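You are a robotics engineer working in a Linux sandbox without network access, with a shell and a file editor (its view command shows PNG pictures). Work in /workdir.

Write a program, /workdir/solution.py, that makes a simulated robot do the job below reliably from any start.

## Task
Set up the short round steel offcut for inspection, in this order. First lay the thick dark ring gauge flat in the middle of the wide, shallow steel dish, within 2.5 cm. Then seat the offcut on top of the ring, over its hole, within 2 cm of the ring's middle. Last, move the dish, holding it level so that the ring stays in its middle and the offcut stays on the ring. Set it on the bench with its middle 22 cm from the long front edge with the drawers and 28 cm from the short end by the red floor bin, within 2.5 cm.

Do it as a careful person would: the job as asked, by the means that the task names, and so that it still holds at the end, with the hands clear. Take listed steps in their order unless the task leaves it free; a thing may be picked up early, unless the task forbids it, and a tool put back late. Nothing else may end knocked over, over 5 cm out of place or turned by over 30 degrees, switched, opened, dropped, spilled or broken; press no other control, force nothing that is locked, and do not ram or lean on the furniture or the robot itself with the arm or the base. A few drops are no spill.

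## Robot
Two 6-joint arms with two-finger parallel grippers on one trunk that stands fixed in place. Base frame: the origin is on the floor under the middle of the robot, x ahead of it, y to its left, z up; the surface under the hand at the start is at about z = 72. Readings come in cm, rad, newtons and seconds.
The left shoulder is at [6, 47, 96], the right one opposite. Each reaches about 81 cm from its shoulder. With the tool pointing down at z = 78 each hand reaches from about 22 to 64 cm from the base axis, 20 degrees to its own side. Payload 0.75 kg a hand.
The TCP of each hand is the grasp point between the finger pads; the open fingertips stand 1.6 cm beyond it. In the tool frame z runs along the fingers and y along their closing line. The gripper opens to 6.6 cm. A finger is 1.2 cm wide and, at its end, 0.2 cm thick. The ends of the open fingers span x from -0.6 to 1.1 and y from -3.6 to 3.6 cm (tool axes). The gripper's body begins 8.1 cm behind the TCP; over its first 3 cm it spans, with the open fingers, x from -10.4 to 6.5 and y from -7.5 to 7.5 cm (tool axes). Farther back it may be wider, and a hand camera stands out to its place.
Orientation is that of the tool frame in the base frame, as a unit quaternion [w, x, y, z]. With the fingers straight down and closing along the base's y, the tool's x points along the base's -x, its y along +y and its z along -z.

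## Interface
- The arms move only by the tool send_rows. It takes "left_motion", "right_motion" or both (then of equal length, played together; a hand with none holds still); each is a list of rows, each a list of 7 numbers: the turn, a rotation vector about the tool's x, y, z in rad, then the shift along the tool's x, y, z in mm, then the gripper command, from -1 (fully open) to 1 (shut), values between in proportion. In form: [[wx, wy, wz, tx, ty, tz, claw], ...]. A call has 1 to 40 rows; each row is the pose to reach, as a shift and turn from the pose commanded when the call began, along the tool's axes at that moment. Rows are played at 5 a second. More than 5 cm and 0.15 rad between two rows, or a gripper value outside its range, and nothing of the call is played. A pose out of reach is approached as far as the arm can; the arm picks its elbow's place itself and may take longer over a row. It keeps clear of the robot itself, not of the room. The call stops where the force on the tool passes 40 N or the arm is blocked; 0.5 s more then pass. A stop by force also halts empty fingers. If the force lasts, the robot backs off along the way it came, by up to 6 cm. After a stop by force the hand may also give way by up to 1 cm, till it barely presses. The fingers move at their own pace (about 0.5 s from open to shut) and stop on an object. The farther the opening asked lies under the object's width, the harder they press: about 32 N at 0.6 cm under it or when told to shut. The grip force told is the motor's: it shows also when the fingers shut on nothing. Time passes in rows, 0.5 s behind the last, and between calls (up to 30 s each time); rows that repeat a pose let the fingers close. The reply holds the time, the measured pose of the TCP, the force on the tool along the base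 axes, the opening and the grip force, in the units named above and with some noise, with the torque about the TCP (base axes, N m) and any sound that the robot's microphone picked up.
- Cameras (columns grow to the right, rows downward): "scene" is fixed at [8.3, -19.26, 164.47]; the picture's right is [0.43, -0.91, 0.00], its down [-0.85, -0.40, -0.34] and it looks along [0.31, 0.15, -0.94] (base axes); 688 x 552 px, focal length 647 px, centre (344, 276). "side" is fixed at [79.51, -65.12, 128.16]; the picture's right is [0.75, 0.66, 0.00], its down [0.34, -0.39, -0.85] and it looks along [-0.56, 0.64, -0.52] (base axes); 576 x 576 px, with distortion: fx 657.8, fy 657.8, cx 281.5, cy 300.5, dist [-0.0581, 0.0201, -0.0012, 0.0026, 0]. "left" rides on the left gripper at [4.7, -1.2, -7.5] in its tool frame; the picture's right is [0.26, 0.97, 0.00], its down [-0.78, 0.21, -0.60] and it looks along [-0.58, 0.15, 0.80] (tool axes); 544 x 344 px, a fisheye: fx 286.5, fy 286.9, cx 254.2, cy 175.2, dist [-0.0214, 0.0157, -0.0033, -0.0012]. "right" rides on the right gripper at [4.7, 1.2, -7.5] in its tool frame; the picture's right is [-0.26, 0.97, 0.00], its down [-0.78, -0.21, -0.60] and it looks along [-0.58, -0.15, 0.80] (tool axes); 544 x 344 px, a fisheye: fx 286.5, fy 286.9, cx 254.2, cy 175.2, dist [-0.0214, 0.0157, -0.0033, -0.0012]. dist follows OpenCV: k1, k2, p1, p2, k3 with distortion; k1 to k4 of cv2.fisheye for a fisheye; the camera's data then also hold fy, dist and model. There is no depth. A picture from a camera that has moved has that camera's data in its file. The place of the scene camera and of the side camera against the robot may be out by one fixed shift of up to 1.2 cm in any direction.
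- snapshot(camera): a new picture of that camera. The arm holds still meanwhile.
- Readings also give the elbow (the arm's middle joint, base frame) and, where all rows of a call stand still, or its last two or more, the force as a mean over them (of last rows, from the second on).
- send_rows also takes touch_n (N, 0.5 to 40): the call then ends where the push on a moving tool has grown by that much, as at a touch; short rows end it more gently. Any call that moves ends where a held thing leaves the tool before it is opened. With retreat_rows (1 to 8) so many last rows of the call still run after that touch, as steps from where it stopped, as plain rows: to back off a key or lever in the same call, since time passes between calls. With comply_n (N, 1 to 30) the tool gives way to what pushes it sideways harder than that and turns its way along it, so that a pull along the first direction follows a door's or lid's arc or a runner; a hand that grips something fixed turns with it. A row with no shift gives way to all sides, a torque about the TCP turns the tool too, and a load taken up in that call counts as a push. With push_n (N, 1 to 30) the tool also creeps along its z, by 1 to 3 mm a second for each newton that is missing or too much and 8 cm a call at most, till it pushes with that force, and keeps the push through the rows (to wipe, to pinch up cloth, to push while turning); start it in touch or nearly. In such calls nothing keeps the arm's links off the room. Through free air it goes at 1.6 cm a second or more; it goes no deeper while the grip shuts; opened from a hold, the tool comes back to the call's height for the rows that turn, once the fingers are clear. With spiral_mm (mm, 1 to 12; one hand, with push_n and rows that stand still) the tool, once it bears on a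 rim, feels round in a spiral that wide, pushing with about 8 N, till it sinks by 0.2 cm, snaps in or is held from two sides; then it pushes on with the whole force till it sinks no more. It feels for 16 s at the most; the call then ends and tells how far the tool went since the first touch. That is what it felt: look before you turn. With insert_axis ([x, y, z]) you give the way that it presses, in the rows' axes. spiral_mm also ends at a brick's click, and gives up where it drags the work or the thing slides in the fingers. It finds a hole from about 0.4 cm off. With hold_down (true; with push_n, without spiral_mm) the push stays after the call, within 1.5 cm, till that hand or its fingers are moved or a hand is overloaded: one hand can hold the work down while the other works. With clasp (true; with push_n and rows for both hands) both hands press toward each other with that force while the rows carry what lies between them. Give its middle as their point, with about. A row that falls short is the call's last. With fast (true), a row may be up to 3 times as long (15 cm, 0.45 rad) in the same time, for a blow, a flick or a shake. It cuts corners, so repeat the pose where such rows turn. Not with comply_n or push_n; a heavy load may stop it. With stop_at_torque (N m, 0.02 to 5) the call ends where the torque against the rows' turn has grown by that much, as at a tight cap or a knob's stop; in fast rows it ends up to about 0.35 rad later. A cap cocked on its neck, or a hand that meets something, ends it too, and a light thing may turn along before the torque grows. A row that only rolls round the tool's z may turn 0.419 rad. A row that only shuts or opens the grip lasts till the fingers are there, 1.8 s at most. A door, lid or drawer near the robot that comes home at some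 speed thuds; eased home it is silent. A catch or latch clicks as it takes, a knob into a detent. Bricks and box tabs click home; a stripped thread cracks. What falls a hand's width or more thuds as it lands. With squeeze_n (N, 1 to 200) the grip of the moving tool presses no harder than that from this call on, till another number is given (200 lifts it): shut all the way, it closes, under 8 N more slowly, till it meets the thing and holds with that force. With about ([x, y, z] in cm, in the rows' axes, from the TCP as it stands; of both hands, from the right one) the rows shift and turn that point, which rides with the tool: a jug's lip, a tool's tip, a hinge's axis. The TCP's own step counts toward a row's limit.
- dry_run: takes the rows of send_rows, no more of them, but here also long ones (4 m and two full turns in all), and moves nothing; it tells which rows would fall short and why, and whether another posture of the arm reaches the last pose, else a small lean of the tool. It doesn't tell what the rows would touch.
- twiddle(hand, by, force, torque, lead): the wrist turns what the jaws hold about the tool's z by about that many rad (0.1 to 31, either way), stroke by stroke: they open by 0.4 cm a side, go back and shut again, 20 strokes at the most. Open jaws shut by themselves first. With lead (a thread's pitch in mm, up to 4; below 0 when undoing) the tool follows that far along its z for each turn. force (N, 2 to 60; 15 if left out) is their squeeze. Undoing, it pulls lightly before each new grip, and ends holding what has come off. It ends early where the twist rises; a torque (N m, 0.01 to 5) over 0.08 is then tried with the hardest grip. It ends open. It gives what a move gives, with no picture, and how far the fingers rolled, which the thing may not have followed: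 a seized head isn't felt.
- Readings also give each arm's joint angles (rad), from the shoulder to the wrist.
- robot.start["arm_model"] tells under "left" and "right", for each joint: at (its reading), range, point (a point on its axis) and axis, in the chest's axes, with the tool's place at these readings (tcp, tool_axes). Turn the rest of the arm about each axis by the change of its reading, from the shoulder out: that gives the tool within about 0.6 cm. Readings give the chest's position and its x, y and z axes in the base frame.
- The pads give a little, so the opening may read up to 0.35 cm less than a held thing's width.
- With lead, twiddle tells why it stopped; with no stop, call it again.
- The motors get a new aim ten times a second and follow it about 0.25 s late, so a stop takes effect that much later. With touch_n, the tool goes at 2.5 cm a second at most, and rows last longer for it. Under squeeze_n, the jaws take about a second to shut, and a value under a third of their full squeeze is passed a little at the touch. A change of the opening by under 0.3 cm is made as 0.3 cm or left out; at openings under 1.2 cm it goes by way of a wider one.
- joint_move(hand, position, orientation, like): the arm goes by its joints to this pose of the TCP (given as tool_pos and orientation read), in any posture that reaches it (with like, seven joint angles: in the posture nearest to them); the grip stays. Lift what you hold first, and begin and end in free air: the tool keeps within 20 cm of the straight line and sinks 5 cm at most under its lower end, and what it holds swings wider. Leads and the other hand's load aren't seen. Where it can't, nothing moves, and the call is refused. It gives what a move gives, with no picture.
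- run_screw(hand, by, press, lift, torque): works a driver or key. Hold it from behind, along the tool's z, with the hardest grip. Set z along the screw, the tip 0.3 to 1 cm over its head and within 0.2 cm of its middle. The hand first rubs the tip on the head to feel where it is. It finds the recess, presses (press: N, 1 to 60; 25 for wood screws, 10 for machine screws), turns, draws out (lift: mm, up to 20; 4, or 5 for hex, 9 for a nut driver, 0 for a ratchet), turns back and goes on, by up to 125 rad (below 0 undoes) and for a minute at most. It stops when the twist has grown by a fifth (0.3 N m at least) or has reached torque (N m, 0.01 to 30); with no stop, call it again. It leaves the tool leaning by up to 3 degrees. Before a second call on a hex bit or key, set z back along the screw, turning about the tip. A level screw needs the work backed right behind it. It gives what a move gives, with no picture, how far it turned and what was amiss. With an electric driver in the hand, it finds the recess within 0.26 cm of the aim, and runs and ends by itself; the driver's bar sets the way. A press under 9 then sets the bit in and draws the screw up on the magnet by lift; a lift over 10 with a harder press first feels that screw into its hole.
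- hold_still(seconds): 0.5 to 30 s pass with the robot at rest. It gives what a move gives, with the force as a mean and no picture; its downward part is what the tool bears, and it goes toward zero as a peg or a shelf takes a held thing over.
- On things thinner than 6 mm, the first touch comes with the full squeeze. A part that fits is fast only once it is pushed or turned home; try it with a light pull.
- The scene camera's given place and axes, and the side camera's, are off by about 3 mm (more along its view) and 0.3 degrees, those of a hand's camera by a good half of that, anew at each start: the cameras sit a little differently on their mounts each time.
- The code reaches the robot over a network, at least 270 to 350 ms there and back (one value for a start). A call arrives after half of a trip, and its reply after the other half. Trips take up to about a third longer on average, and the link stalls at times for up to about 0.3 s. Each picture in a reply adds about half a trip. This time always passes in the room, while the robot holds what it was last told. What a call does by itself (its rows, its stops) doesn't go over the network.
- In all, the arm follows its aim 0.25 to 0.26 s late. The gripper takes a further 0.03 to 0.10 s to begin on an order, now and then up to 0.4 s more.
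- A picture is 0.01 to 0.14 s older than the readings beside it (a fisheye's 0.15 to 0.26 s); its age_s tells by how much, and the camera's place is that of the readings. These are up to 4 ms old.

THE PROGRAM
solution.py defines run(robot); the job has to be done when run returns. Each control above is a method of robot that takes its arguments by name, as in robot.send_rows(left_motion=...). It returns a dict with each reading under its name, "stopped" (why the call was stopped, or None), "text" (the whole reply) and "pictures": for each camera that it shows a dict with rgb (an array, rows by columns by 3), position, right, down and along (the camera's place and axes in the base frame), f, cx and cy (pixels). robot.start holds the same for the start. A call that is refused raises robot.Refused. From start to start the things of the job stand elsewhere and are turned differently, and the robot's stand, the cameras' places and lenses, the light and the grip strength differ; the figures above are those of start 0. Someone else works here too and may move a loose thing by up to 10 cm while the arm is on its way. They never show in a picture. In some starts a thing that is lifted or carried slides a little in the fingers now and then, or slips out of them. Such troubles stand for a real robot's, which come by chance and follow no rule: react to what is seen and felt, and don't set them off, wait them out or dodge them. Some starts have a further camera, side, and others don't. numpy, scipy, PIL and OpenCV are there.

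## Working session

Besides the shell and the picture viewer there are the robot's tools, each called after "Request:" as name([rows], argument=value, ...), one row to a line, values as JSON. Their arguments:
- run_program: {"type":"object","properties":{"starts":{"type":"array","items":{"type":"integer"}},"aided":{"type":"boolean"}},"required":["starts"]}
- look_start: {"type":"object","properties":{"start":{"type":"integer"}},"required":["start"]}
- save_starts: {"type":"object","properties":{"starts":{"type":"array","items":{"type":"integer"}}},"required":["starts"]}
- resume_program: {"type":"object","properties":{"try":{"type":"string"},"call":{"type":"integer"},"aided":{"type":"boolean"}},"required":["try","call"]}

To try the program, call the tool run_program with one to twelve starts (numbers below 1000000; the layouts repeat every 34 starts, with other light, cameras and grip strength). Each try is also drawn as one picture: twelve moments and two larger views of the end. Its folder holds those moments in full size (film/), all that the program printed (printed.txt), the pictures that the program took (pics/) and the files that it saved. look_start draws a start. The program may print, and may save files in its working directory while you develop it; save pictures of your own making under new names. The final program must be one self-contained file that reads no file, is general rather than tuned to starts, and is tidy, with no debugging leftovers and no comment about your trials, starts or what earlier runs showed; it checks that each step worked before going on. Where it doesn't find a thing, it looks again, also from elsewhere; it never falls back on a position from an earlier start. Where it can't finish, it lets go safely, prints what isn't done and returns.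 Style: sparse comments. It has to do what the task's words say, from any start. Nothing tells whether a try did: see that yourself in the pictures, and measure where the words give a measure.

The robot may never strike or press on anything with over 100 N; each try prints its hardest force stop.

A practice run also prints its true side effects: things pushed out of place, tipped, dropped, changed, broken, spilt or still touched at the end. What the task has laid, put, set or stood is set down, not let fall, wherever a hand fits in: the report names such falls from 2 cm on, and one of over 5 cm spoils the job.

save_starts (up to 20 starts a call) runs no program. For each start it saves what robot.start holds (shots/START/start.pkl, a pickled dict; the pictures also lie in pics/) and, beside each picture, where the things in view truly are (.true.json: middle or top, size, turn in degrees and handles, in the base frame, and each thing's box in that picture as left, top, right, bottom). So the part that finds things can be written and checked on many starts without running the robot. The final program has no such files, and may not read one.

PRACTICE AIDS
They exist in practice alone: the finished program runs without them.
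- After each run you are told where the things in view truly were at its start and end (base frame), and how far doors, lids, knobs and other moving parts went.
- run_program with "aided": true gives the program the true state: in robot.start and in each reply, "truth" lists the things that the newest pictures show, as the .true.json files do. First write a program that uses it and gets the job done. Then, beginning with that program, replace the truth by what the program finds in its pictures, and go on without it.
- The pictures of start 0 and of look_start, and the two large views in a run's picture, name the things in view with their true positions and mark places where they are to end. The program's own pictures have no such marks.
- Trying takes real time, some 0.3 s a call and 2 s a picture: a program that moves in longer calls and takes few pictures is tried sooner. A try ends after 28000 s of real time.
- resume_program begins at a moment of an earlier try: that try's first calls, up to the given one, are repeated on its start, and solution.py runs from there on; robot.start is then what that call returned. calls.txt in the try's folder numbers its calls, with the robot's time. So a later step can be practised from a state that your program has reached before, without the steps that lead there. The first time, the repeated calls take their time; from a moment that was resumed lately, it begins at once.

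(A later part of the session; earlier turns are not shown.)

```bash
cd /workdir; sed -n 860,1105p solution.py; cat dev/tail.py dev/build.py; diff dev/main.py solution.py
```

```text
        ways = [(arm, stop) for arm in self.arms for stop in free]
        moves = [self.plan(arm, thing, source, stop, obstacles) for arm, stop in ways]
        if source[2] == BENCH_Z and obstacles.query(source[:2])[0] > 5:
            tips = [self.plan(arm, thing, source, stop + TIP_RISE * UP, obstacles, True) for arm, stop in ways]
            moves = [move for move in tips if move.cost < 12] or moves
        best = min(moves, key=lambda move: move.cost + 0.02 * apart(source, move.target))
        if np.isinf(best.cost):
            raise Setback(f"the {thing.name} is out of reach")
        return best

    def route(self, thing, target):
        """The first move toward the target: straight there, or to a free place for the other hand."""
        source, obstacles = self.places[thing.name], self.obstacles(thing)

        def easiest(a, b):
            move = min((self.plan(arm, thing, a, b, obstacles) for arm in self.arms), key=lambda move: move.cost)
            move.cost += 0.5 * self.crowding(obstacles, thing, a, b) if thing is DISH else 0
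            return move

        best = easiest(source, target)
        least = best.cost
        for stop in self.stops():
            way = apart(source, stop) + apart(stop, target)
            detour = 4 + 5 * self.crowding(obstacles, thing, stop, stop) + 0.02 * way
            if detour < least and apart(source, stop) > 5:
                first = easiest(source, stop)
                total = detour + first.cost + easiest(stop, target).cost
                if total < least:
                    best, least = first, total
        if np.isinf(least):
            raise Setback(f"the {thing.name} or its place is out of reach")
        return best

    def pick(self, move):
        arm, thing = move.arm, move.thing
        clear = thing.height - thing.tips + 1.0

        def approach(back):
            arm.go(move.source, move.take, move.at + (0, 0, back), pace=1.2, within=0.15)

        def sight(needed):
            view = arm.look()
            misleading = thing.axis is not None and view.place[2] < move.source[2] + 14
            foot = move.source if misleading else thing.track(view, move.source)
            if foot is None and needed:
                self.refuted.append((thing.name, move.source))
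                raise Setback(f"the {thing.name} is not where it was")
            if foot is not None and (needed or thing is not DISH or apart(foot, move.source) > 1):
                move.source = foot
            return (move.source - arm.point(move.at)) @ arm.axes

        for other in self.arms:
            if other is not arm:
                other.park()
        arm.claw = 1 - 2 * thing.gap / FULL_OPENING
        arm.travel(move.source, move.take, move.at + (0, 0, clear + 7))
        miss = sight(True)
        for _ in range(3):
            if np.hypot(*miss[:2]) > 0.5 or miss[2] > clear + 1:
                approach(clear)
                if np.hypot(*sight(True)[:2]) > 0.5:
                    approach(clear)
            approach(0)
            miss = sight(False)
            if np.abs(miss).max() < 0.35:
                break
        if np.abs(miss).max() > 0.7:
            raise Setback(f"the fingers don't get around the {thing.name}")
        move.at = move.at + miss * (1, 0, 1)
        arm.fingers(0)
        self.handled |= thing.name == "offcut"
        if not thing.held_by(arm):
            raise Setback(f"the fingers missed the {thing.name}")

    @staticmethod
    def check_hold(move):
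        """Makes sure of the grip and notes how the thing lies in it; gives the picture."""
        arm, thing = move.arm, move.thing
        if not thing.held_by(arm):
            raise Setback(f"the {thing.name} slipped out")
        view = arm.look()
        foot = thing.find(view, arm.point(move.at), 1.2, 0.3) if thing.axis is None else None
        if foot is not None:
            move.at = (foot - arm.point()) @ arm.axes
        return view

    def convey(self, move, place, angles):
        """Takes the ring or the offcut over a place, low, but clear of the dish's rim."""
        arm, start = move.arm, move.arm.point(move.at)
        path = np.linspace(start[:2], place[:2], 41)
        from_dish = np.linalg.norm(path - self.places["dish"][:2], axis=1)
        near = np.flatnonzero(from_dish < DISH.radius + move.thing.radius + 4)
        if not len(near):
            legs = [(start, LOW_LIFT), (place, LOW_LIFT)]
        else:
            legs = [(start, LOW_LIFT), (path[near[0]], LOW_LIFT)] if near[0] else []
            legs += [(path[near[0]], HIGH_LIFT), (place, HIGH_LIFT)]
        for k, (xy, lift) in enumerate(legs):
            share = apart(xy, start) / max(apart(place, start), 1e-6)
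            turned = arm.angles + share * (angles - arm.angles)
            arm.go([*xy[:2], BENCH_Z + lift], turned, move.at, pace=1.2 if k else 0.5, within=0.3)
            if k == 0:
                self.check_hold(move)

    def aim(self, move, holder):
        """Hovers with the held thing right over its place, on the holder as it stands now; gives that place."""
        arm, target = move.arm, move.target
        foot = None if holder is None else self.places[holder.name]
        for attempt in range(6):
            view = self.check_hold(move).without(move.thing.outline(arm.point(move.at)))
            if holder is not None:
                foot = holder.track(view, foot)
                if foot is None:
                    raise Setback(f"the {holder.name} is not where it was")
                target = move.target + foot - self.places[holder.name]
            miss = arm.point(move.at) - target
            if np.hypot(*miss[:2]) < 0.2 + 0.1 * attempt and miss[2] < 1.5:
                return target
            if np.hypot(*miss[:2]) > 1.2:
                arm.go(target + miss[2] * UP, move.put, move.at, pace=0.8, within=0.3)
            arm.go(target + 0.9 * UP, move.put, move.at, pace=0.8, within=0.15)
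        raise Setback(f"the {move.thing.name} doesn't get to its place")

    def carry(self, move):
        """Takes the dish over its place, just clear of the bench, leaning the hand to keep it level."""
        arm, at, view = move.arm, move.at, move.arm.look()
        start = arm.point(at)
        balance = Balance(arm, view, at, start + self.places["ring"] - self.places["dish"] + RING_H * UP)
        count = int(apart(start, move.target) / 12) + 2
        stations, obstacles = np.linspace(start, move.target, count), self.obstacles(DISH)
        sign = np.sign(move.take[2])
        lean = sign * MOST_DROOP / 3
        try:
            for k, heading in enumerate(np.linspace(move.take[0], move.put[0], count)):
                crowded = self.crowding(obstacles, DISH, stations[max(k - 1, 0)], stations[min(k + 1, count - 1)]) > 2.2
                place = stations[k] + (DISH_LIFT + crowded * DISH_HOP) * UP
                for _ in range(3):
                    pace = 0.9 if apart(place, arm.point(at)) > 3 else 0.35
                    arm.go(place, (heading, 0, move.take[2] + lean), at, pace=pace, within=0.35)
                    found = balance.measure()
                    if found is None or not DISH.held_by(arm) or sign * found[0] > MOST_DROOP + 0.07:
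                        raise Setback("the dish has shifted in the fingers")
                    droop, at = found
                    lean, before = sign * np.clip(sign * droop, 0, MOST_DROOP), lean
                    if abs(lean - before) < 0.04 and np.linalg.norm(arm.point(at) - place) < 0.7:
                        break
        finally:
            foot = arm.point(at)
            arm.go([*foot[:2], min(foot[2], BENCH_Z + LANDING_LIFT)], None, at, pace=0.35, within=0.3, tries=1)

    def put(self, move, target):
        """Lowers the held thing till it stands."""
        arm = move.arm
        arm.go(target + 0.1 * UP, (arm.angles[0], *move.put[1:]), move.at, pace=0.35, tries=1)
        for force in (1.5, 3, 5):
            arm.touch_down(force)
            if arm.point(move.at)[2] < target[2] + 0.4:
                break
        self.places[move.thing.name] = arm.point(move.at)

    def put_back(self, move):
        """Sets the held thing down where it came from, or else right below."""
        if move.thing is not DISH:
            with suppress(Setback):
                self.convey(move, move.source, move.take)
                return self.put(move, move.source)
        with suppress(Setback):
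            if move.thing.held_by(move.arm):
                self.put(move, np.r_[move.arm.point(move.at)[:2], BENCH_Z])

    def transfer(self, move, holder):
        arm, thing = move.arm, move.thing
        try:
            self.pick(move)
            if thing is DISH:
                self.carry(move)
                self.put(move, move.target)
            else:
                self.convey(move, move.target, move.put)
                self.put(move, self.aim(move, holder))
                self.seated = holder is BEDDED_RING
        except Setback:
            self.failed_grips.append((arm, thing.name, move.take[0]))
            if thing.held_by(arm):
                self.put_back(move)
            raise
        finally:
            if arm.claw == 1:
                arm.fingers(thing.gap)
            arm.back_off(BENCH_Z + 9, pace=1.0)

    def open_steps(self):
        """For each step not done: what to move, where to, onto what, and its words."""
        dish, ring, offcut = (self.places.get(name) for name in ("dish", "ring", "offcut"))

        def near(a, b, limit):
            return a is not None and b is not None and apart(a, b) < limit

        steps = []
        if not near(ring, dish, 1.8):
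            steps.append((self.kinds.get("ring"), DISH, "lay the ring in the middle of the dish"))
        if not near(offcut, ring, 1.5) or self.kinds["offcut"] is not OFFCUT:
            steps.append((self.kinds.get("offcut"), BEDDED_RING, "seat the offcut on the ring"))
        if not near(dish, self.goal, 1.6):
            steps.append((DISH, None, "move the dish to its place"))
        return steps

    def uphill(self):
        """The way from the dish's middle to where it will be pinched, from which it sags."""
        heading, side = 0, 1
        with suppress(Setback):
            heading, _, side = self.route(DISH, self.goal).take
        return -np.sign(side) * orientation((heading, 0, 0))[:, 1]

    def advance(self):
        """Looks at the bench and makes the next move; False if none is left."""
        if self.goal is None:
            self.find_goal()
        self.survey()
        for thing, holder, _ in self.open_steps():
            target = self.goal if holder is None else self.places[holder.name] + holder.seat * UP
            if thing is OFFCUT:
                target += SEAT_OFFSET * self.uphill()
            move = self.route(thing, target) if thing.axis is None else self.stand_up(thing)
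            self.transfer(move, holder if move.target is target else None)
            return True
        return False


def run(robot):
    job, setbacks = Job(robot), []
    for _ in range(ROUNDS):
        try:
            if not job.advance():
                break
            setbacks.clear()
        except Setback as setback:
            print(f"Setback: {setback}.")
            setbacks.append(setback)
            if len(setbacks) == RETRIES or sum(isinstance(s, Missing) for s in setbacks) == SEARCHES:
                break
    for arm in job.arms:
        with suppress(Setback):
            arm.park()
    left = [words for _, _, words in job.open_steps()]
    print("Not done: " + "; ".join(left) + "." if left else "Done.")


import pickle as _pk, traceback as _tb
_LOG = []
_run = run
class _Rec:
    def __init__(s, r):
        s.r = r; s.start = r.start if 'arm_model' in r.start else {**_pk.load(open('/workdir/shots/7/start.pkl', 'rb')), **r.start}
        s.Refused = r.Refused; s.n = 0; s.T = {}; s.tilt = 0; s.bench = None; s.note(s.start)
    def note(s, o):
        T = {t['name'].split()[-1]: (t['centre'], t.get('tilt')) for t in o.get('truth', []) if t['name'].split()[-1] in ('gauge', 'dish', 'offcut')}
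        for t in o.get('truth', []):
            if 'bench top' in t['name']: s.bench = t.get('top') or t.get('centre')
        new = {k: v for k, v in T.items() if s.T.get(k) != v}
        s.T.update(T)
        if 'dish' in T: s.tilt = max(s.tilt, T['dish'][1])
        return new
    def __getattr__(s, name):
        def call(**kw):
            o = getattr(s.r, name)(**kw); s.n += 1
            _LOG.append((name, kw, o))
            if name == 'send_rows':
                ex = [l for l in o['text'].split('\n') if not l.startswith(('left_', 'right_', 'chest', 'clock', 'stops so far')) and 'joints allow' not in l]
                if ex or o['stopped']: print('  !! call', s.n, o['stopped'], ex)
            if name == 'snapshot': print('  [%d %s]' % (s.n, kw['camera']), s.note(o) or '')
            return o
        return call
def HOOK(arm, view):
    _LOG.append(('look', dict(side=arm.side, error=arm.error.copy(), place=arm.read_place, axes=arm.read_axes, opening=arm.opening, sure=arm.sure), None))
DEBUG = 1
def run(robot):
    import sys, io
    out = sys.stdout; sys.stdout = open('dbg.txt', 'w')
    _LOG.append(('start', {}, robot.start)); R = _Rec(robot)
    try: globals().get('experiment', _run)(R)
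    except Exception: _tb.print_exc(file=sys.stdout); _tb.print_exc(limit=-1, file=out)
    try:
        T = R.T; d = lambda a, b: round(apart(a, b), 1)
        print('RESULT ring', d(T['gauge'][0], T['dish'][0]), 'offcut', d(T['gauge'][0], T['offcut'][0]), 'tilt', T['offcut'][1], 'goal', d(T['dish'][0], (R.bench[0] - 13, R.bench[1] + 72)), 'most dish tilt', R.tilt)
    except Exception as e: print('no result', repr(e))
    sys.stdout.close(); sys.stdout = out
    _pk.dump(_LOG, open('log.pkl', 'wb'))
    for l in open('dbg.txt'):
        if not l.startswith((' ', 'plan', 'route')): print(l.rstrip()[:160])
lines=[l for l in open('/workdir/dev/main.py') if 'DEBUG' not in l]
open('/workdir/solution.py','w').write(''.join(lines).rstrip()+'\n')
215d214
<         DEBUG and print('    reg', len(agree), agree.sum(), np.round(np.degrees(error[:3]), 1), np.round(error[3:], 2), 'wide' * int(wide))
308d306
<     DEBUG > 1 and print('     trace', np.round(middle, 2), np.round(fit, 2), round(weight.sum() / max(seen.sum(), 26), 2))
408d405
<     DEBUG and print('    edges', [(float(round(low[axis] + step * c[1], 1)), float(round(slopes[c[0]], 3)), round(float(fit[tuple(c)]), 2)) for c in cells])
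436d432
<         DEBUG and print('    find', self.name, np.round(foot, 1), '->', *[f'{np.round(f[:2], 2)} {c:.2f}' for f, c in sorted(found, key=lambda f: -f[1])[:2]])
574d569
<         DEBUG and _LOG.append(('follow', (self.side, len(path), first, held.copy(), self.slack.copy(), lead.copy(), self.joints), None))
597d591
<             DEBUG and print('  go', self.side, np.round(place, 1), np.round(np.degrees(angles)), 'miss', np.round(self.point(at) - place, 2), np.round(np.degrees(self.angles - angles), 1))
649d642
<                 DEBUG and print('    news', np.round(np.degrees((error - self.error)[:3]), 1), np.round((error - self.error)[3:], 2))
656d648
<         DEBUG and HOOK(self, view)
684d675
<         DEBUG and print('    droop', np.degrees(spin).round(), round(float(fit.max()), 2), len(self.pattern), self.arm.opening)
745d735
<         DEBUG and print(" goal", goal)
809d798
<         DEBUG and print(' survey', {t: np.round(p, 1).tolist() for t, p in self.places.items()})
879d867
<         DEBUG and print('route', best.arm.side, 'lying', np.round(best.source), np.round(best.target, 1), np.round(np.degrees([best.take, best.put])).astype(int).tolist(), round(best.cost, 1))
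903d890
<         DEBUG and print('route', best.arm.side, thing.name, np.round(best.source), np.round(best.target), np.round(np.degrees([best.take, best.put])).astype(int).tolist(), round(least, 1))
937d923
<             DEBUG and print('  off', np.round(miss, 2))
945d930
<         DEBUG and print("  gripped", thing.name, arm.opening)
958d942
<             DEBUG and print('  slid', np.round((foot - arm.point()) @ arm.axes - move.at, 2), arm.opening)
1032d1015
<             DEBUG and print('  down', np.round(arm.point(move.at) - target, 2))
1035d1017
<         DEBUG and arm.look()
1068d1049
<             DEBUG and arm.look()
1125,1127d1105
< 
< 
< DEBUG = 0
```

```bash
cd /workdir; for s in 200 202 203 204 209 210; do echo "== $s"; ls runs/029_start$s | tr '\n' ' '; echo; cat runs/029_start$s/printed.txt; done; cat dev/seat.py; cat dev/crop.py; head -5 runs/029_start202/calls.txt; ls runs/029_start202/film; ls runs/029_start202/pics | tail -20
```

```text
== 200
calls.txt film film.png pics printed.txt solution.py 
Setback: the right arm stopped in row 8 (right hand): the held thing left the tool; the commanded pose is now the measured one.
Setback: the right arm stopped in row 8 (right hand): the held thing left the tool; the commanded pose is now the measured one.
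Setback: the dish has shifted in the fingers.
Setback: the dish has shifted in the fingers.
Done.
== 202
calls.txt film film.png pics printed.txt solution.py 
Setback: the right arm stopped in row 7 (right hand): the force on the tool passed its limit at 40 N (the readings are from after the stop); the commanded pose is now the measured one.
Done.
== 203
calls.txt film film.png pics printed.txt solution.py 
Setback: the right arm stopped in row 9 (right hand): the held thing left the tool; the commanded pose is now the measured one.
Done.
== 204
calls.txt film film.png pics printed.txt solution.py 
Setback: the left arm stopped in row 18 (left hand): the held thing left the tool; the commanded pose is now the measured one.
Setback: the dish is not where it was.
Setback: the dish has shifted in the fingers.
Done.
== 209
calls.txt film film.png pics printed.txt solution.py 
Setback: the dish has shifted in the fingers.
Done.
== 210
calls.txt film film.png pics printed.txt solution.py 
Setback: the dish has shifted in the fingers.
Done.
import glob,re,ast,collections
rows=collections.defaultdict(list)
for f in sorted(glob.glob('/workdir/runs/*/dbg.txt')):
    T={}
    for l in open(f):
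        m=re.match(r"  \[\d+ \w+\] (\{.*\})",l)
        if not m: continue
        try: new=ast.literal_eval(m[1])
        except Exception: continue
        T.update(new)
        if len(T)==3 and 'offcut' in new:
            o,g,d=T['offcut'],T['gauge'],T['dish']
            r=((o[0][0]-g[0][0])**2+(o[0][1]-g[0][1])**2)**.5; dz=o[0][2]-g[0][2]
            if r<1.3 and dz<2.05 and d[1]<=1 and g[1]<=1: rows[round(r,1)].append((o[1],round(dz,1),f.split('/')[-2]))
for r in sorted(rows):
    c=collections.Counter(t for t,_,_ in rows[r]); print(r,len(rows[r]),sorted(c.items()))
    big={(n,t,z) for t,z,n in rows[r] if t>12}
    if big: print('    ',sorted(big)[:14])
"""crop.py out half run:call[:key] ... -> top views around a thing"""
import sys,off,numpy as np,cv2,main as M
from PIL import Image
out,half=sys.argv[1],float(sys.argv[2]); ims=[]; cache={}
for a in sys.argv[3:]:
    p=a.split(':'); run,call=p[0],int(p[1]); key=p[2] if len(p)>2 else 'gauge'
    if run not in cache: cache[run]=off.views(run)
    last=None
    for n,cam,v,T,info in cache[run]:
        if key in T: last=np.array(T[key]['centre'])
        if n==call: break
    c=last; px=v.project(c); d=np.linalg.norm(c-v.place); h=half*v.lens['f']/d
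    g=np.linspace(-h,h,300); im=cv2.remap(v.rgb,(px[0]+g[None]+0*g[:,None]).astype('f4'),(px[1]+g[:,None]+0*g[None]).astype('f4'),cv2.INTER_CUBIC).clip(0,255).astype('u1')
    cv2.putText(im,a,(2,12),0,0.45,(255,255,0),1); ims.append(im)
while len(ims)%4 and len(ims)>4: ims.append(0*ims[0])
Image.fromarray(np.vstack([np.hstack(ims[i:i+4]) for i in range(0,len(ims),4)])).save(out)
1 5.5 s send_rows
2 9.2 s send_rows
3 9.5 s snapshot
4 15.3 s send_rows
5 15.7 s snapshot
00_0s.png
01_15s.png
02_46s.png
03_60s.png
04_77s.png
05_104s.png
06_118s.png
07_150s.png
08_174s.png
09_206s.png
10_253s.png
11_279s.png
134_scene.json
134_scene.png
137_right.json
137_right.png
139_right.json
139_right.png
142_right.json
142_right.png
144_right.json
144_right.png
147_right.json
147_right.png
149_right.json
149_right.png
152_right.json
152_right.png
155_right.json
155_right.png
164_scene.json
164_scene.png
```

```bash
cd /workdir; cp solution.py dev/final_v7.py; md5sum solution.py; cd dev; cat main.py tail.py > ../solution.py
```

```text
ee3da90cb2e93e9aefb65c2f57fd0d89  solution.py
```

Request:
run_program(starts=[200,202,204,209,210], aided=true)

```text
start 200: the program ran to its end; ended at 309 s after 155 calls; force stops 0; side effects: none; picture: runs/030_start200/film.png
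truly, at the start (base frame, cm): thread ring gauge middle [41.2, -8.6, 73.2], turned 84.0 degrees; steel parts dish middle [31.0, -39.1, 74.1], turned 102.0 degrees; steel offcut middle [31.2, -19.2, 72.7], turned 166.0 degrees; steel bench top top [49.0, -60.0, 72.0], turned -180.0 degrees; bolt middle [49.0, -9.6, 72.9], turned 180.0 degrees; black stop button middle [61.6, -47.5, 79.1], slid to -0.0 (shut 0.0, open 0.4); green start button middle [61.6, -41.0, 79.1], slid to -0.0 (shut 0.0, open 0.4); blue reset button middle [61.6, -54.0, 79.1], slid to -0.0 (shut 0.0, open 0.4); outfeed switch middle [61.6, -34.0, 79.7], turned to 0.0 degrees (shut 0.0, open 60.0); red emergency stop middle [63.0, -61.3, 80.9], slid to 0.0 (shut 0.0, open 0.6); infeed switch middle [61.6, -27.0, 79.7], turned to 0.0 degrees (shut 0.0, open 60.0); grey jog pusher button middle [71.5, -47.5, 79.1], slid to -0.0 (shut 0.0, open 0.4); white jog dies button middle [71.5, -41.0, 79.1], slid to -0.0 (shut 0.0, open 0.4); bronze drive nut middle [65.0, -2.0, 74.0], turned -160.0 degrees; yellow zero button middle [71.5, -54.0, 79.1], slid to -0.0 (shut 0.0, open 0.4); work lamp switch middle [71.5, -34.0, 79.7], turned to 60.0 degrees (shut 0.0, open 60.0)
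truly, at the end (base frame, cm): thread ring gauge middle [36.8, 11.9, 74.6], turned 72.0 degrees; steel parts dish middle [36.6, 11.8, 74.1], turned 88.0 degrees; steel offcut middle [36.4, 11.0, 76.5], turned 122.0 degrees; steel bench top top [49.0, -60.0, 72.0], turned -180.0 degrees; red emergency stop middle [63.0, -61.3, 80.9], slid to 0.0 (shut 0.0, open 0.6); blue reset button middle [61.6, -54.0, 79.1], slid to -0.0 (shut 0.0, open 0.4); black stop button middle [61.6, -47.5, 79.1], slid to -0.0 (shut 0.0, open 0.4); green start button middle [61.6, -41.0, 79.1], slid to -0.0 (shut 0.0, open 0.4); yellow zero button middle [71.5, -54.0, 79.1], slid to -0.0 (shut 0.0, open 0.4); outfeed switch middle [61.6, -34.0, 79.7], turned to 0.0 degrees (shut 0.0, open 60.0); grey jog pusher button middle [71.5, -47.5, 79.1], slid to -0.0 (shut 0.0, open 0.4); white jog dies button middle [71.5, -41.0, 79.1], slid to -0.0 (shut 0.0, open 0.4); gauge jaw middle [73.0, -76.0, 76.1], slid to 0.0 (shut 0.0, open 10.0); infeed switch middle [61.6, -27.0, 79.7], turned to 0.0 degrees (shut 0.0, open 60.0)
truly, parts that move: black stop button slides from 0 (shut) to 4 (open) mm: -0 at the start, -0 to -0 on the way, -0 at the end; green start button slides from 0 (shut) to 4 (open) mm: -0 at the start, -0 to -0 on the way, -0 at the end; blue reset button slides from 0 (shut) to 4 (open) mm: -0 at the start, -0 to -0 on the way, -0 at the end; outfeed switch turns from 0 (shut) to 60 (open) degrees: 0 at the start, 0 to 0 on the way, 0 at the end; red emergency stop slides from 0 (shut) to 6 (open) mm: 0 at the start, 0 to 0 on the way, 0 at the end; infeed switch turns from 0 (shut) to 60 (open) degrees: 0 at the start, 0 to 0 on the way, 0 at the end; grey jog pusher button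 slides from 0 (shut) to 4 (open) mm: -0 at the start, -0 to -0 on the way, -0 at the end; white jog dies button slides from 0 (shut) to 4 (open) mm: -0 at the start, -0 to -0 on the way, -0 at the end
Setback: the ring is not where it was.
Setback: the right arm stopped in row 11 (right hand): the held thing left the tool; the commanded pose is now the measured one.
Done.
RESULT ring 0.2 offcut 1.0 tilt 0 goal 0.6 most dish tilt 5

start 202: the program ran to its end; ended at 253 s after 124 calls; force stops 0; side effects: none; picture: runs/030_start202/film.png
truly, at the start (base frame, cm): thread ring gauge middle [45.6, -10.4, 73.2], turned -29.0 degrees; steel parts dish middle [29.9, -24.3, 74.1], turned -99.0 degrees; steel offcut middle [37.2, -3.1, 72.7], turned 153.0 degrees; bolt middle [54.0, -1.0, 72.9], turned 180.0 degrees; infeed switch middle [66.6, -32.0, 79.7], turned to 0.0 degrees (shut 0.0, open 60.0); bronze drive nut middle [71.0, 2.0, 74.0], turned -140.0 degrees; outfeed switch middle [66.6, -39.0, 79.7], turned to 0.0 degrees (shut 0.0, open 60.0); bronze drive nut middle [70.0, -7.0, 74.0], turned -160.0 degrees; green start button middle [66.6, -46.0, 79.1], slid to -0.0 (shut 0.0, open 0.4); left bench drawer middle [37.5, -15.0, 60.3], slid to 0.0 (shut 0.0, open 38.0); oil can middle [76.0, 26.0, 81.3], turned -172.0 degrees; bronze drive nut middle [71.0, -15.0, 74.0], turned 180.0 degrees; black stop button middle [66.6, -52.5, 79.1], slid to -0.0 (shut 0.0, open 0.4); open tin of grease middle [80.0, 11.5, 73.5], turned 180.0 degrees; coolant pump switch middle [76.5, -32.0, 79.7], turned to 60.0 degrees (shut 0.0, open 60.0); work lamp switch middle [76.5, -39.0, 79.7], turned to 60.0 degrees (shut 0.0, open 60.0)
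truly, at the end (base frame, cm): thread ring gauge middle [41.8, 6.8, 74.6], turned -42.0 degrees; steel parts dish middle [41.5, 6.8, 74.1], turned -129.0 degrees; steel offcut middle [41.5, 6.0, 76.5], turned 110.0 degrees; steel bench top top [54.0, -65.0, 72.0], turned 180.0 degrees; infeed switch middle [66.6, -32.0, 79.7], turned to 0.0 degrees (shut 0.0, open 60.0)
truly, parts that move: infeed switch turns from 0 (shut) to 60 (open) degrees: 0 at the start, 0 to 0 on the way, 0 at the end; outfeed switch turns from 0 (shut) to 60 (open) degrees: 0 at the start, 0 to 0 on the way, 0 at the end; green start button slides from 0 (shut) to 4 (open) mm: -0 at the start, -0 to -0 on the way, -0 at the end; left bench drawer slides from 0 (shut) to 380 (open) mm: 0 at the start, 0 to 0 on the way, 0 at the end; black stop button slides from 0 (shut) to 4 (open) mm: -0 at the start, -0 to -0 on the way, -0 at the end; coolant pump switch turns from 0 (shut) to 60 (open) degrees: 60 at the start, 60 to 60 on the way, 60 at the end; work lamp switch turns from 0 (shut) to 60 (open) degrees: 60 at the start, 60 to 60 on the way, 60 at the end; yellow zero button slides from 0 (shut) to 4 (open) mm: -0 at the start, -0 to -0 on the way, -0 at the end
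Setback: the ring is not where it was.
Done.
RESULT ring 0.3 offcut 0.9 tilt 0 goal 0.5 most dish tilt 3

start 204: the program ran to its end; ended at 281 s after 134 calls; force stops 0; side effects: none; picture: runs/030_start204/film.png
truly, at the start (base frame, cm): thread ring gauge middle [51.6, 4.3, 73.2], turned -104.0 degrees; steel parts dish middle [37.8, -34.8, 74.1], turned -86.0 degrees; steel offcut middle [46.4, -5.9, 72.7], turned 91.0 degrees; steel bench top top [54.0, -60.0, 72.0], turned -180.0 degrees; infeed switch middle [66.6, -27.0, 79.7], turned to 0.0 degrees (shut 0.0, open 60.0); outfeed switch middle [66.6, -34.0, 79.7], turned to 0.0 degrees (shut 0.0, open 60.0); green start button middle [66.6, -41.0, 79.1], slid to -0.0 (shut 0.0, open 0.4); black stop button middle [66.6, -47.5, 79.1], slid to -0.0 (shut 0.0, open 0.4); coolant pump switch middle [76.5, -27.0, 79.7], turned to 60.0 degrees (shut 0.0, open 60.0); work lamp switch middle [76.5, -34.0, 79.7], turned to 60.0 degrees (shut 0.0, open 60.0); left bench drawer middle [37.5, -10.0, 60.3], slid to 0.0 (shut 0.0, open 38.0); white jog dies button middle [76.5, -41.0, 79.1], slid to -0.0 (shut 0.0, open 0.4); bolt middle [61.5, -2.0, 72.9], turned 180.0 degrees; bronze drive nut middle [71.0, -10.0, 74.0], turned 180.0 degrees; grey jog pusher button middle [76.5, -47.5, 79.1], slid to -0.0 (shut 0.0, open 0.4); red emergency stop middle [68.0, -61.3, 80.9], slid to 0.0 (shut 0.0, open 0.6)
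truly, at the end (base frame, cm): thread ring gauge middle [41.2, 11.5, 74.6], turned -161.0 degrees; steel parts dish middle [40.9, 11.9, 74.1], turned -82.0 degrees; steel offcut middle [40.8, 10.9, 76.5], turned 64.0 degrees; steel bench top top [54.0, -60.0, 72.0], turned -180.0 degrees; red emergency stop middle [68.0, -61.3, 80.9], slid to 0.0 (shut 0.0, open 0.6); black stop button middle [66.6, -47.5, 79.1], slid to -0.0 (shut 0.0, open 0.4); green start button middle [66.6, -41.0, 79.1], slid to -0.0 (shut 0.0, open 0.4); outfeed switch middle [66.6, -34.0, 79.7], turned to 0.0 degrees (shut 0.0, open 60.0)
truly, parts that move: infeed switch turns from 0 (shut) to 60 (open) degrees: 0 at the start, 0 to 0 on the way, 0 at the end; outfeed switch turns from 0 (shut) to 60 (open) degrees: 0 at the start, 0 to 0 on the way, 0 at the end; green start button slides from 0 (shut) to 4 (open) mm: -0 at the start, -0 to -0 on the way, -0 at the end; black stop button slides from 0 (shut) to 4 (open) mm: -0 at the start, -0 to -0 on the way, -0 at the end; coolant pump switch turns from 0 (shut) to 60 (open) degrees: 60 at the start, 60 to 60 on the way, 60 at the end; work lamp switch turns from 0 (shut) to 60 (open) degrees: 60 at the start, 60 to 60 on the way, 60 at the end; left bench drawer slides from 0 (shut) to 380 (open) mm: 0 at the start, 0 to 0 on the way, 0 at the end; white jog dies button slides from 0 (shut) to 4 (open) mm: -0 at the start, -0 to -0 on the way, -0 at the end
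Done.
RESULT ring 0.5 offcut 0.7 tilt 0 goal 0.1 most dish tilt 5

start 209: the program ran to its end; ended at 225 s after 113 calls; force stops 0; side effects: none; picture: runs/030_start209/film.png
truly, at the start (base frame, cm): thread ring gauge middle [48.6, -32.6, 73.2], turned 108.0 degrees; steel parts dish middle [44.9, -47.5, 74.1], turned 147.0 degrees; steel offcut middle [25.6, -35.9, 72.7], turned 52.0 degrees; steel bench top top [54.0, -65.0, 72.0], turned 180.0 degrees; green start button middle [66.6, -46.0, 79.1], slid to -0.0 (shut 0.0, open 0.4); black stop button middle [66.6, -52.5, 79.1], slid to -0.0 (shut 0.0, open 0.4); outfeed switch middle [66.6, -39.0, 79.7], turned to 0.0 degrees (shut 0.0, open 60.0); bolt middle [54.0, -25.4, 72.9], turned 180.0 degrees; blue reset button middle [66.6, -59.0, 79.1], slid to -0.0 (shut 0.0, open 0.4); infeed switch middle [66.6, -32.0, 79.7], turned to 0.0 degrees (shut 0.0, open 60.0); red emergency stop middle [68.0, -66.3, 80.9], slid to 0.0 (shut 0.0, open 0.6)
truly, at the end (base frame, cm): thread ring gauge middle [41.6, 7.6, 74.6], turned 96.0 degrees; steel parts dish middle [41.4, 7.2, 74.1], turned 149.0 degrees; steel offcut middle [41.3, 6.7, 76.5], turned 55.0 degrees; steel bench top top [54.0, -65.0, 72.0], turned 180.0 degrees; blue reset button middle [66.6, -59.0, 79.1], slid to -0.0 (shut 0.0, open 0.4); black stop button middle [66.6, -52.5, 79.1], slid to -0.0 (shut 0.0, open 0.4); red emergency stop middle [68.0, -66.3, 80.9], slid to 0.0 (shut 0.0, open 0.6); green start button middle [66.6, -46.0, 79.1], slid to -0.0 (shut 0.0, open 0.4); outfeed switch middle [66.6, -39.0, 79.7], turned to 0.0 degrees (shut 0.0, open 60.0); infeed switch middle [66.6, -32.0, 79.7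], turned to 0.0 degrees (shut 0.0, open 60.0); bolt middle [54.0, -25.4, 72.9], turned 180.0 degrees
truly, parts that move: green start button slides from 0 (shut) to 4 (open) mm: -0 at the start, -0 to -0 on the way, -0 at the end; black stop button slides from 0 (shut) to 4 (open) mm: -0 at the start, -0 to -0 on the way, -0 at the end; outfeed switch turns from 0 (shut) to 60 (open) degrees: 0 at the start, 0 to 0 on the way, 0 at the end; blue reset button slides from 0 (shut) to 4 (open) mm: -0 at the start, -0 to -0 on the way, -0 at the end; infeed switch turns from 0 (shut) to 60 (open) degrees: 0 at the start, 0 to 0 on the way, 0 at the end; red emergency stop slides from 0 (shut) to 6 (open) mm: 0 at the start, 0 to 0 on the way, 0 at the end; yellow zero button slides from 0 (shut) to 4 (open) mm: -0 at the start, -0 to -0 on the way, -0 at the end; grey jog pusher button slides from 0 (shut) to 4 (open) mm: -0 at the start, -0 to -0 on the way, -0 at the end
Done.
RESULT ring 0.4 offcut 0.9 tilt 0 goal 0.4 most dish tilt 4

start 210: the program ran to its end; ended at 763 s after 379 calls; force stops 0; side effects: none; picture: runs/030_start210/film.png
truly, at the start (base frame, cm): thread ring gauge middle [39.5, -12.9, 73.2], turned -61.0 degrees; steel parts dish middle [48.6, -36.9, 74.1], turned -36.0 degrees; steel offcut middle [36.5, -6.3, 72.7], turned 165.0 degrees; steel bench top top [54.0, -60.0, 72.0], turned 180.0 degrees; outfeed switch middle [66.6, -34.0, 79.7], turned to 0.0 degrees (shut 0.0, open 60.0); green start button middle [66.6, -41.0, 79.1], slid to -0.0 (shut 0.0, open 0.4); infeed switch middle [66.6, -27.0, 79.7], turned to 0.0 degrees (shut 0.0, open 60.0); black stop button middle [66.6, -47.5, 79.1], slid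 to -0.0 (shut 0.0, open 0.4); blue reset button middle [66.6, -54.0, 79.1], slid to -0.0 (shut 0.0, open 0.4); work lamp switch middle [76.5, -34.0, 79.7], turned to 60.0 degrees (shut 0.0, open 60.0); white jog dies button middle [76.5, -41.0, 79.1], slid to -0.0 (shut 0.0, open 0.4); red emergency stop middle [68.0, -61.3, 80.9], slid to 0.0 (shut 0.0, open 0.6); coolant pump switch middle [76.5, -27.0, 79.7], turned to 60.0 degrees (shut 0.0, open 60.0); grey jog pusher button middle [76.5, -47.5, 79.1], slid to -0.0 (shut 0.0, open 0.4); bolt middle [54.0, -4.9, 72.9], turned 180.0 degrees; yellow zero button middle [76.5, -54.0, 79.1], slid to -0.0 (shut 0.0, open 0.4)
truly, at the end (base frame, cm): thread ring gauge middle [47.9, -4.6, 74.6], turned -84.0 degrees; steel parts dish middle [45.4, -7.1, 74.1], turned -31.0 degrees; steel offcut middle [47.9, -4.7, 76.5], turned 133.0 degrees; steel bench top top [54.0, -60.0, 72.0], turned 180.0 degrees; red emergency stop middle [68.0, -61.3, 80.9], slid to 0.0 (shut 0.0, open 0.6); black stop button middle [66.6, -47.5, 79.1], slid to -0.0 (shut 0.0, open 0.4); green start button middle [66.6, -41.0, 79.1], slid to -0.0 (shut 0.0, open 0.4); outfeed switch middle [66.6, -34.0, 79.7], turned to 0.0 degrees (shut 0.0, open 60.0)
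truly, parts that move: outfeed switch turns from 0 (shut) to 60 (open) degrees: 0 at the start, 0 to 0 on the way, 0 at the end; green start button slides from 0 (shut) to 4 (open) mm: -0 at the start, -0 to -0 on the way, -0 at the end; infeed switch turns from 0 (shut) to 60 (open) degrees: 0 at the start, 0 to 0 on the way, 0 at the end; black stop button slides from 0 (shut) to 4 (open) mm: -0 at the start, -0 to -0 on the way, -0 at the end; blue reset button slides from 0 (shut) to 4 (open) mm: -0 at the start, -0 to -0 on the way, -0 at the end; work lamp switch turns from 0 (shut) to 60 (open) degrees: 60 at the start, 60 to 60 on the way, 60 at the end; white jog dies button slides from 0 (shut) to 4 (open) mm: -0 at the start, -0 to -0 on the way, -0 at the end; red emergency stop slides from 0 (shut) to 6 (open) mm: 0 at the start, 0 to 0 on the way, 0 at the end
Setback: the right arm stopped in row 4 (right hand): the held thing left the tool; the commanded pose is now the measured one.
Setback: the right arm stopped in row 7 (right hand): the held thing left the tool; the commanded pose is now the measured one.
Setback: the right arm stopped in row 10 (right hand): the held thing left the tool; the commanded pose is now the measured one.
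Setback: the dish has shifted in the fingers.
Setback: the dish has shifted in the fingers.
Setback: the dish has shifted in the fingers.
Setback: the ring is not where it was.
Setback: the ring can't be found.
Setback: the ring is not where it was.
Setback: the ring can't be found.
Setback: the ring can't be found.
Not done: lay the ring in the middle of the dish; seat the offcut on the ring; move the dish to its place.
RESULT ring 3.5 offcut 0.1 tilt 7 goal 19.6 most dish tilt 4
```

```bash
cd /workdir; cat dev/brief.py; grep -n "Setback\|route\|survey\|droop\|gripped\|!!" runs/030_start210/dbg.txt | cut -c1-220
```

```text
import sys,glob,re
for d in sorted(glob.glob(f'/workdir/runs/{sys.argv[1]}_*'),key=lambda d:int(d.split('start')[1])):
    print('==',d.split('/')[-1]); dr=[]
    for l in open(d+'/dbg.txt'):
        if l.startswith('    droop'): w=l.replace('[',' ').replace(']',' ').split(); dr.append('%d/%s'%(float(w[1]),w[4][1:])); continue
        if l.startswith(('route','Look','RESULT','Not','Trace')) :
            if dr: print('     droop',' '.join(dr)); dr=[]
            print('  ',re.sub(r'\s+',' ',l)[:125])
36: survey {'dish': [48.1, -37.0, 72.0], 'ring': [39.2, -13.0, 72.0], 'offcut': [36.1, -6.5, 72.0]}
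37:route right ring [ 39. -13.  72.] [ 48. -37.  73.] [[60, 0, 0], [15, 0, 0]] 0.2
64:  gripped ring 5.1
66:  !! call 31 stopped in row 4 (right hand): the held thing left the tool; the commanded pose is now the measured one ['stopped in row 4 (right hand): the held thing left the tool; the commanded pose is now the measure
71:Setback: the right arm stopped in row 4 (right hand): the held thing left the tool; the commanded pose is now the measured one.
81: survey {'dish': [48.1, -37.0, 72.0], 'ring': [39.0, -13.3, 72.0], 'offcut': [36.1, -6.5, 72.0]}
82:route right ring [ 39. -13.  72.] [ 48. -37.  73.] [[45, 5, 0], [15, 5, 0]] 0.2
103:  gripped ring 5.08
111:  !! call 51 stopped in row 7 (right hand): the held thing left the tool; the commanded pose is now the measured one ['stopped in row 7 (right hand): the held thing left the tool; the commanded pose is now the measur
116:Setback: the right arm stopped in row 7 (right hand): the held thing left the tool; the commanded pose is now the measured one.
126: survey {'dish': [48.1, -37.0, 72.0], 'ring': [40.2, -16.5, 72.0], 'offcut': [36.1, -6.5, 72.0]}
127:route right ring [ 40. -17.  72.] [ 48. -37.  73.] [[30, 0, 0], [15, 0, 0]] 0.1
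146:  gripped ring 5.13
154:  !! call 70 stopped in row 10 (right hand): the held thing left the tool; the commanded pose is now the measured one ['stopped in row 10 (right hand): the held thing left the tool; the commanded pose is now the meas
159:Setback: the right arm stopped in row 10 (right hand): the held thing left the tool; the commanded pose is now the measured one.
169: survey {'dish': [48.1, -37.0, 72.0], 'ring': [42.5, -22.4, 72.0], 'offcut': [36.1, -6.5, 72.0]}
170:route right ring [ 42. -22.  72.] [ 48. -37.  73.] [[15, 0, 0], [15, 0, 0]] 0.1
196:  gripped ring 5.22
246: survey {'dish': [48.1, -36.9, 72.0], 'ring': [48.4, -36.9, 73.4], 'offcut': [36.1, -6.5, 72.0]}
247:route right dish [ 48. -37.  72.] [41. 12. 72.] [[-30, 0, 18], [-30, 0, 18]] 3.9
248:route right offcut [36. -6. 72.] [ 48. -38.  76.] [[45, 0, 0], [15, 0, 0]] 0.2
269:  gripped offcut 2.06
306: survey {'dish': [48.2, -36.9, 72.0], 'ring': [48.4, -36.9, 73.4], 'offcut': [48.1, -37.5, 75.9]}
307:route right dish [ 48. -37.  72.] [41. 12. 72.] [[-30, 0, 18], [-30, 0, 18]] 3.2
326:  gripped dish 0.26
331:    droop [ 4.  0. -1.] 0.7 638 0.29
335:    droop [7. 0. 0.] 0.68 638 0.35
339:    droop [7. 0. 0.] 0.9 638 0.35
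343:    droop [15.  0. -3.] 0.7 638 0.38
346:    droop [18.  0. -3.] 0.81 638 0.43
359:Setback: the dish has shifted in the fingers.
369: survey {'dish': [47.1, -26.7, 72.0], 'ring': [47.7, -26.3, 73.4], 'offcut': [47.5, -26.9, 75.9]}
370:route right dish [ 47. -27.  72.] [41. 12. 72.] [[-15, 0, 18], [-30, 0, 18]] 3.4
391:  gripped dish 0.38
398:    droop [3. 0. 1.] 0.71 649 0.41
404:    droop [3. 0. 1.] 0.82 649 0.41
408:    droop [ 2.  0. -1.] 0.29 649 0.43
420:Setback: the dish has shifted in the fingers.
430: survey {'dish': [46.2, -16.9, 72.0], 'ring': [46.8, -16.5, 73.4], 'offcut': [47.0, -16.4, 75.9]}
431:route right dish [ 46. -17.  72.] [41. 12. 72.] [[-45, 0, 18], [-30, 0, 18]] 3.9
449:  gripped dish 0.41
458:    droop [5. 0. 0.] 0.76 682 0.41
464:    droop [5. 0. 0.] 0.88 682 0.41
470:    droop [13.  0.  0.] 0.25 682 0.43
481:Setback: the dish has shifted in the fingers.
491: survey {'dish': [45.0, -7.2, 72.0], 'ring': [47.4, -4.8, 73.4], 'offcut': [47.5, -4.9, 75.9]}
492:route right ring [47. -5. 73.] [45. -7. 73.] [[45, 20, 0], [45, 20, 0]] 4.3
503:Setback: the ring is not where it was.
611:Setback: the ring can't be found.
889: survey {'dish': [45.0, -7.2, 72.0], 'ring': [47.3, -4.9, 73.4], 'offcut': [47.3, -5.0, 75.9]}
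890:route right ring [47. -5. 73.] [45. -7. 73.] [[45, 20, 0], [45, 20, 0]] 5.6
900:Setback: the ring is not where it was.
1008:Setback: the ring can't be found.
1109:Setback: the ring can't be found.
```

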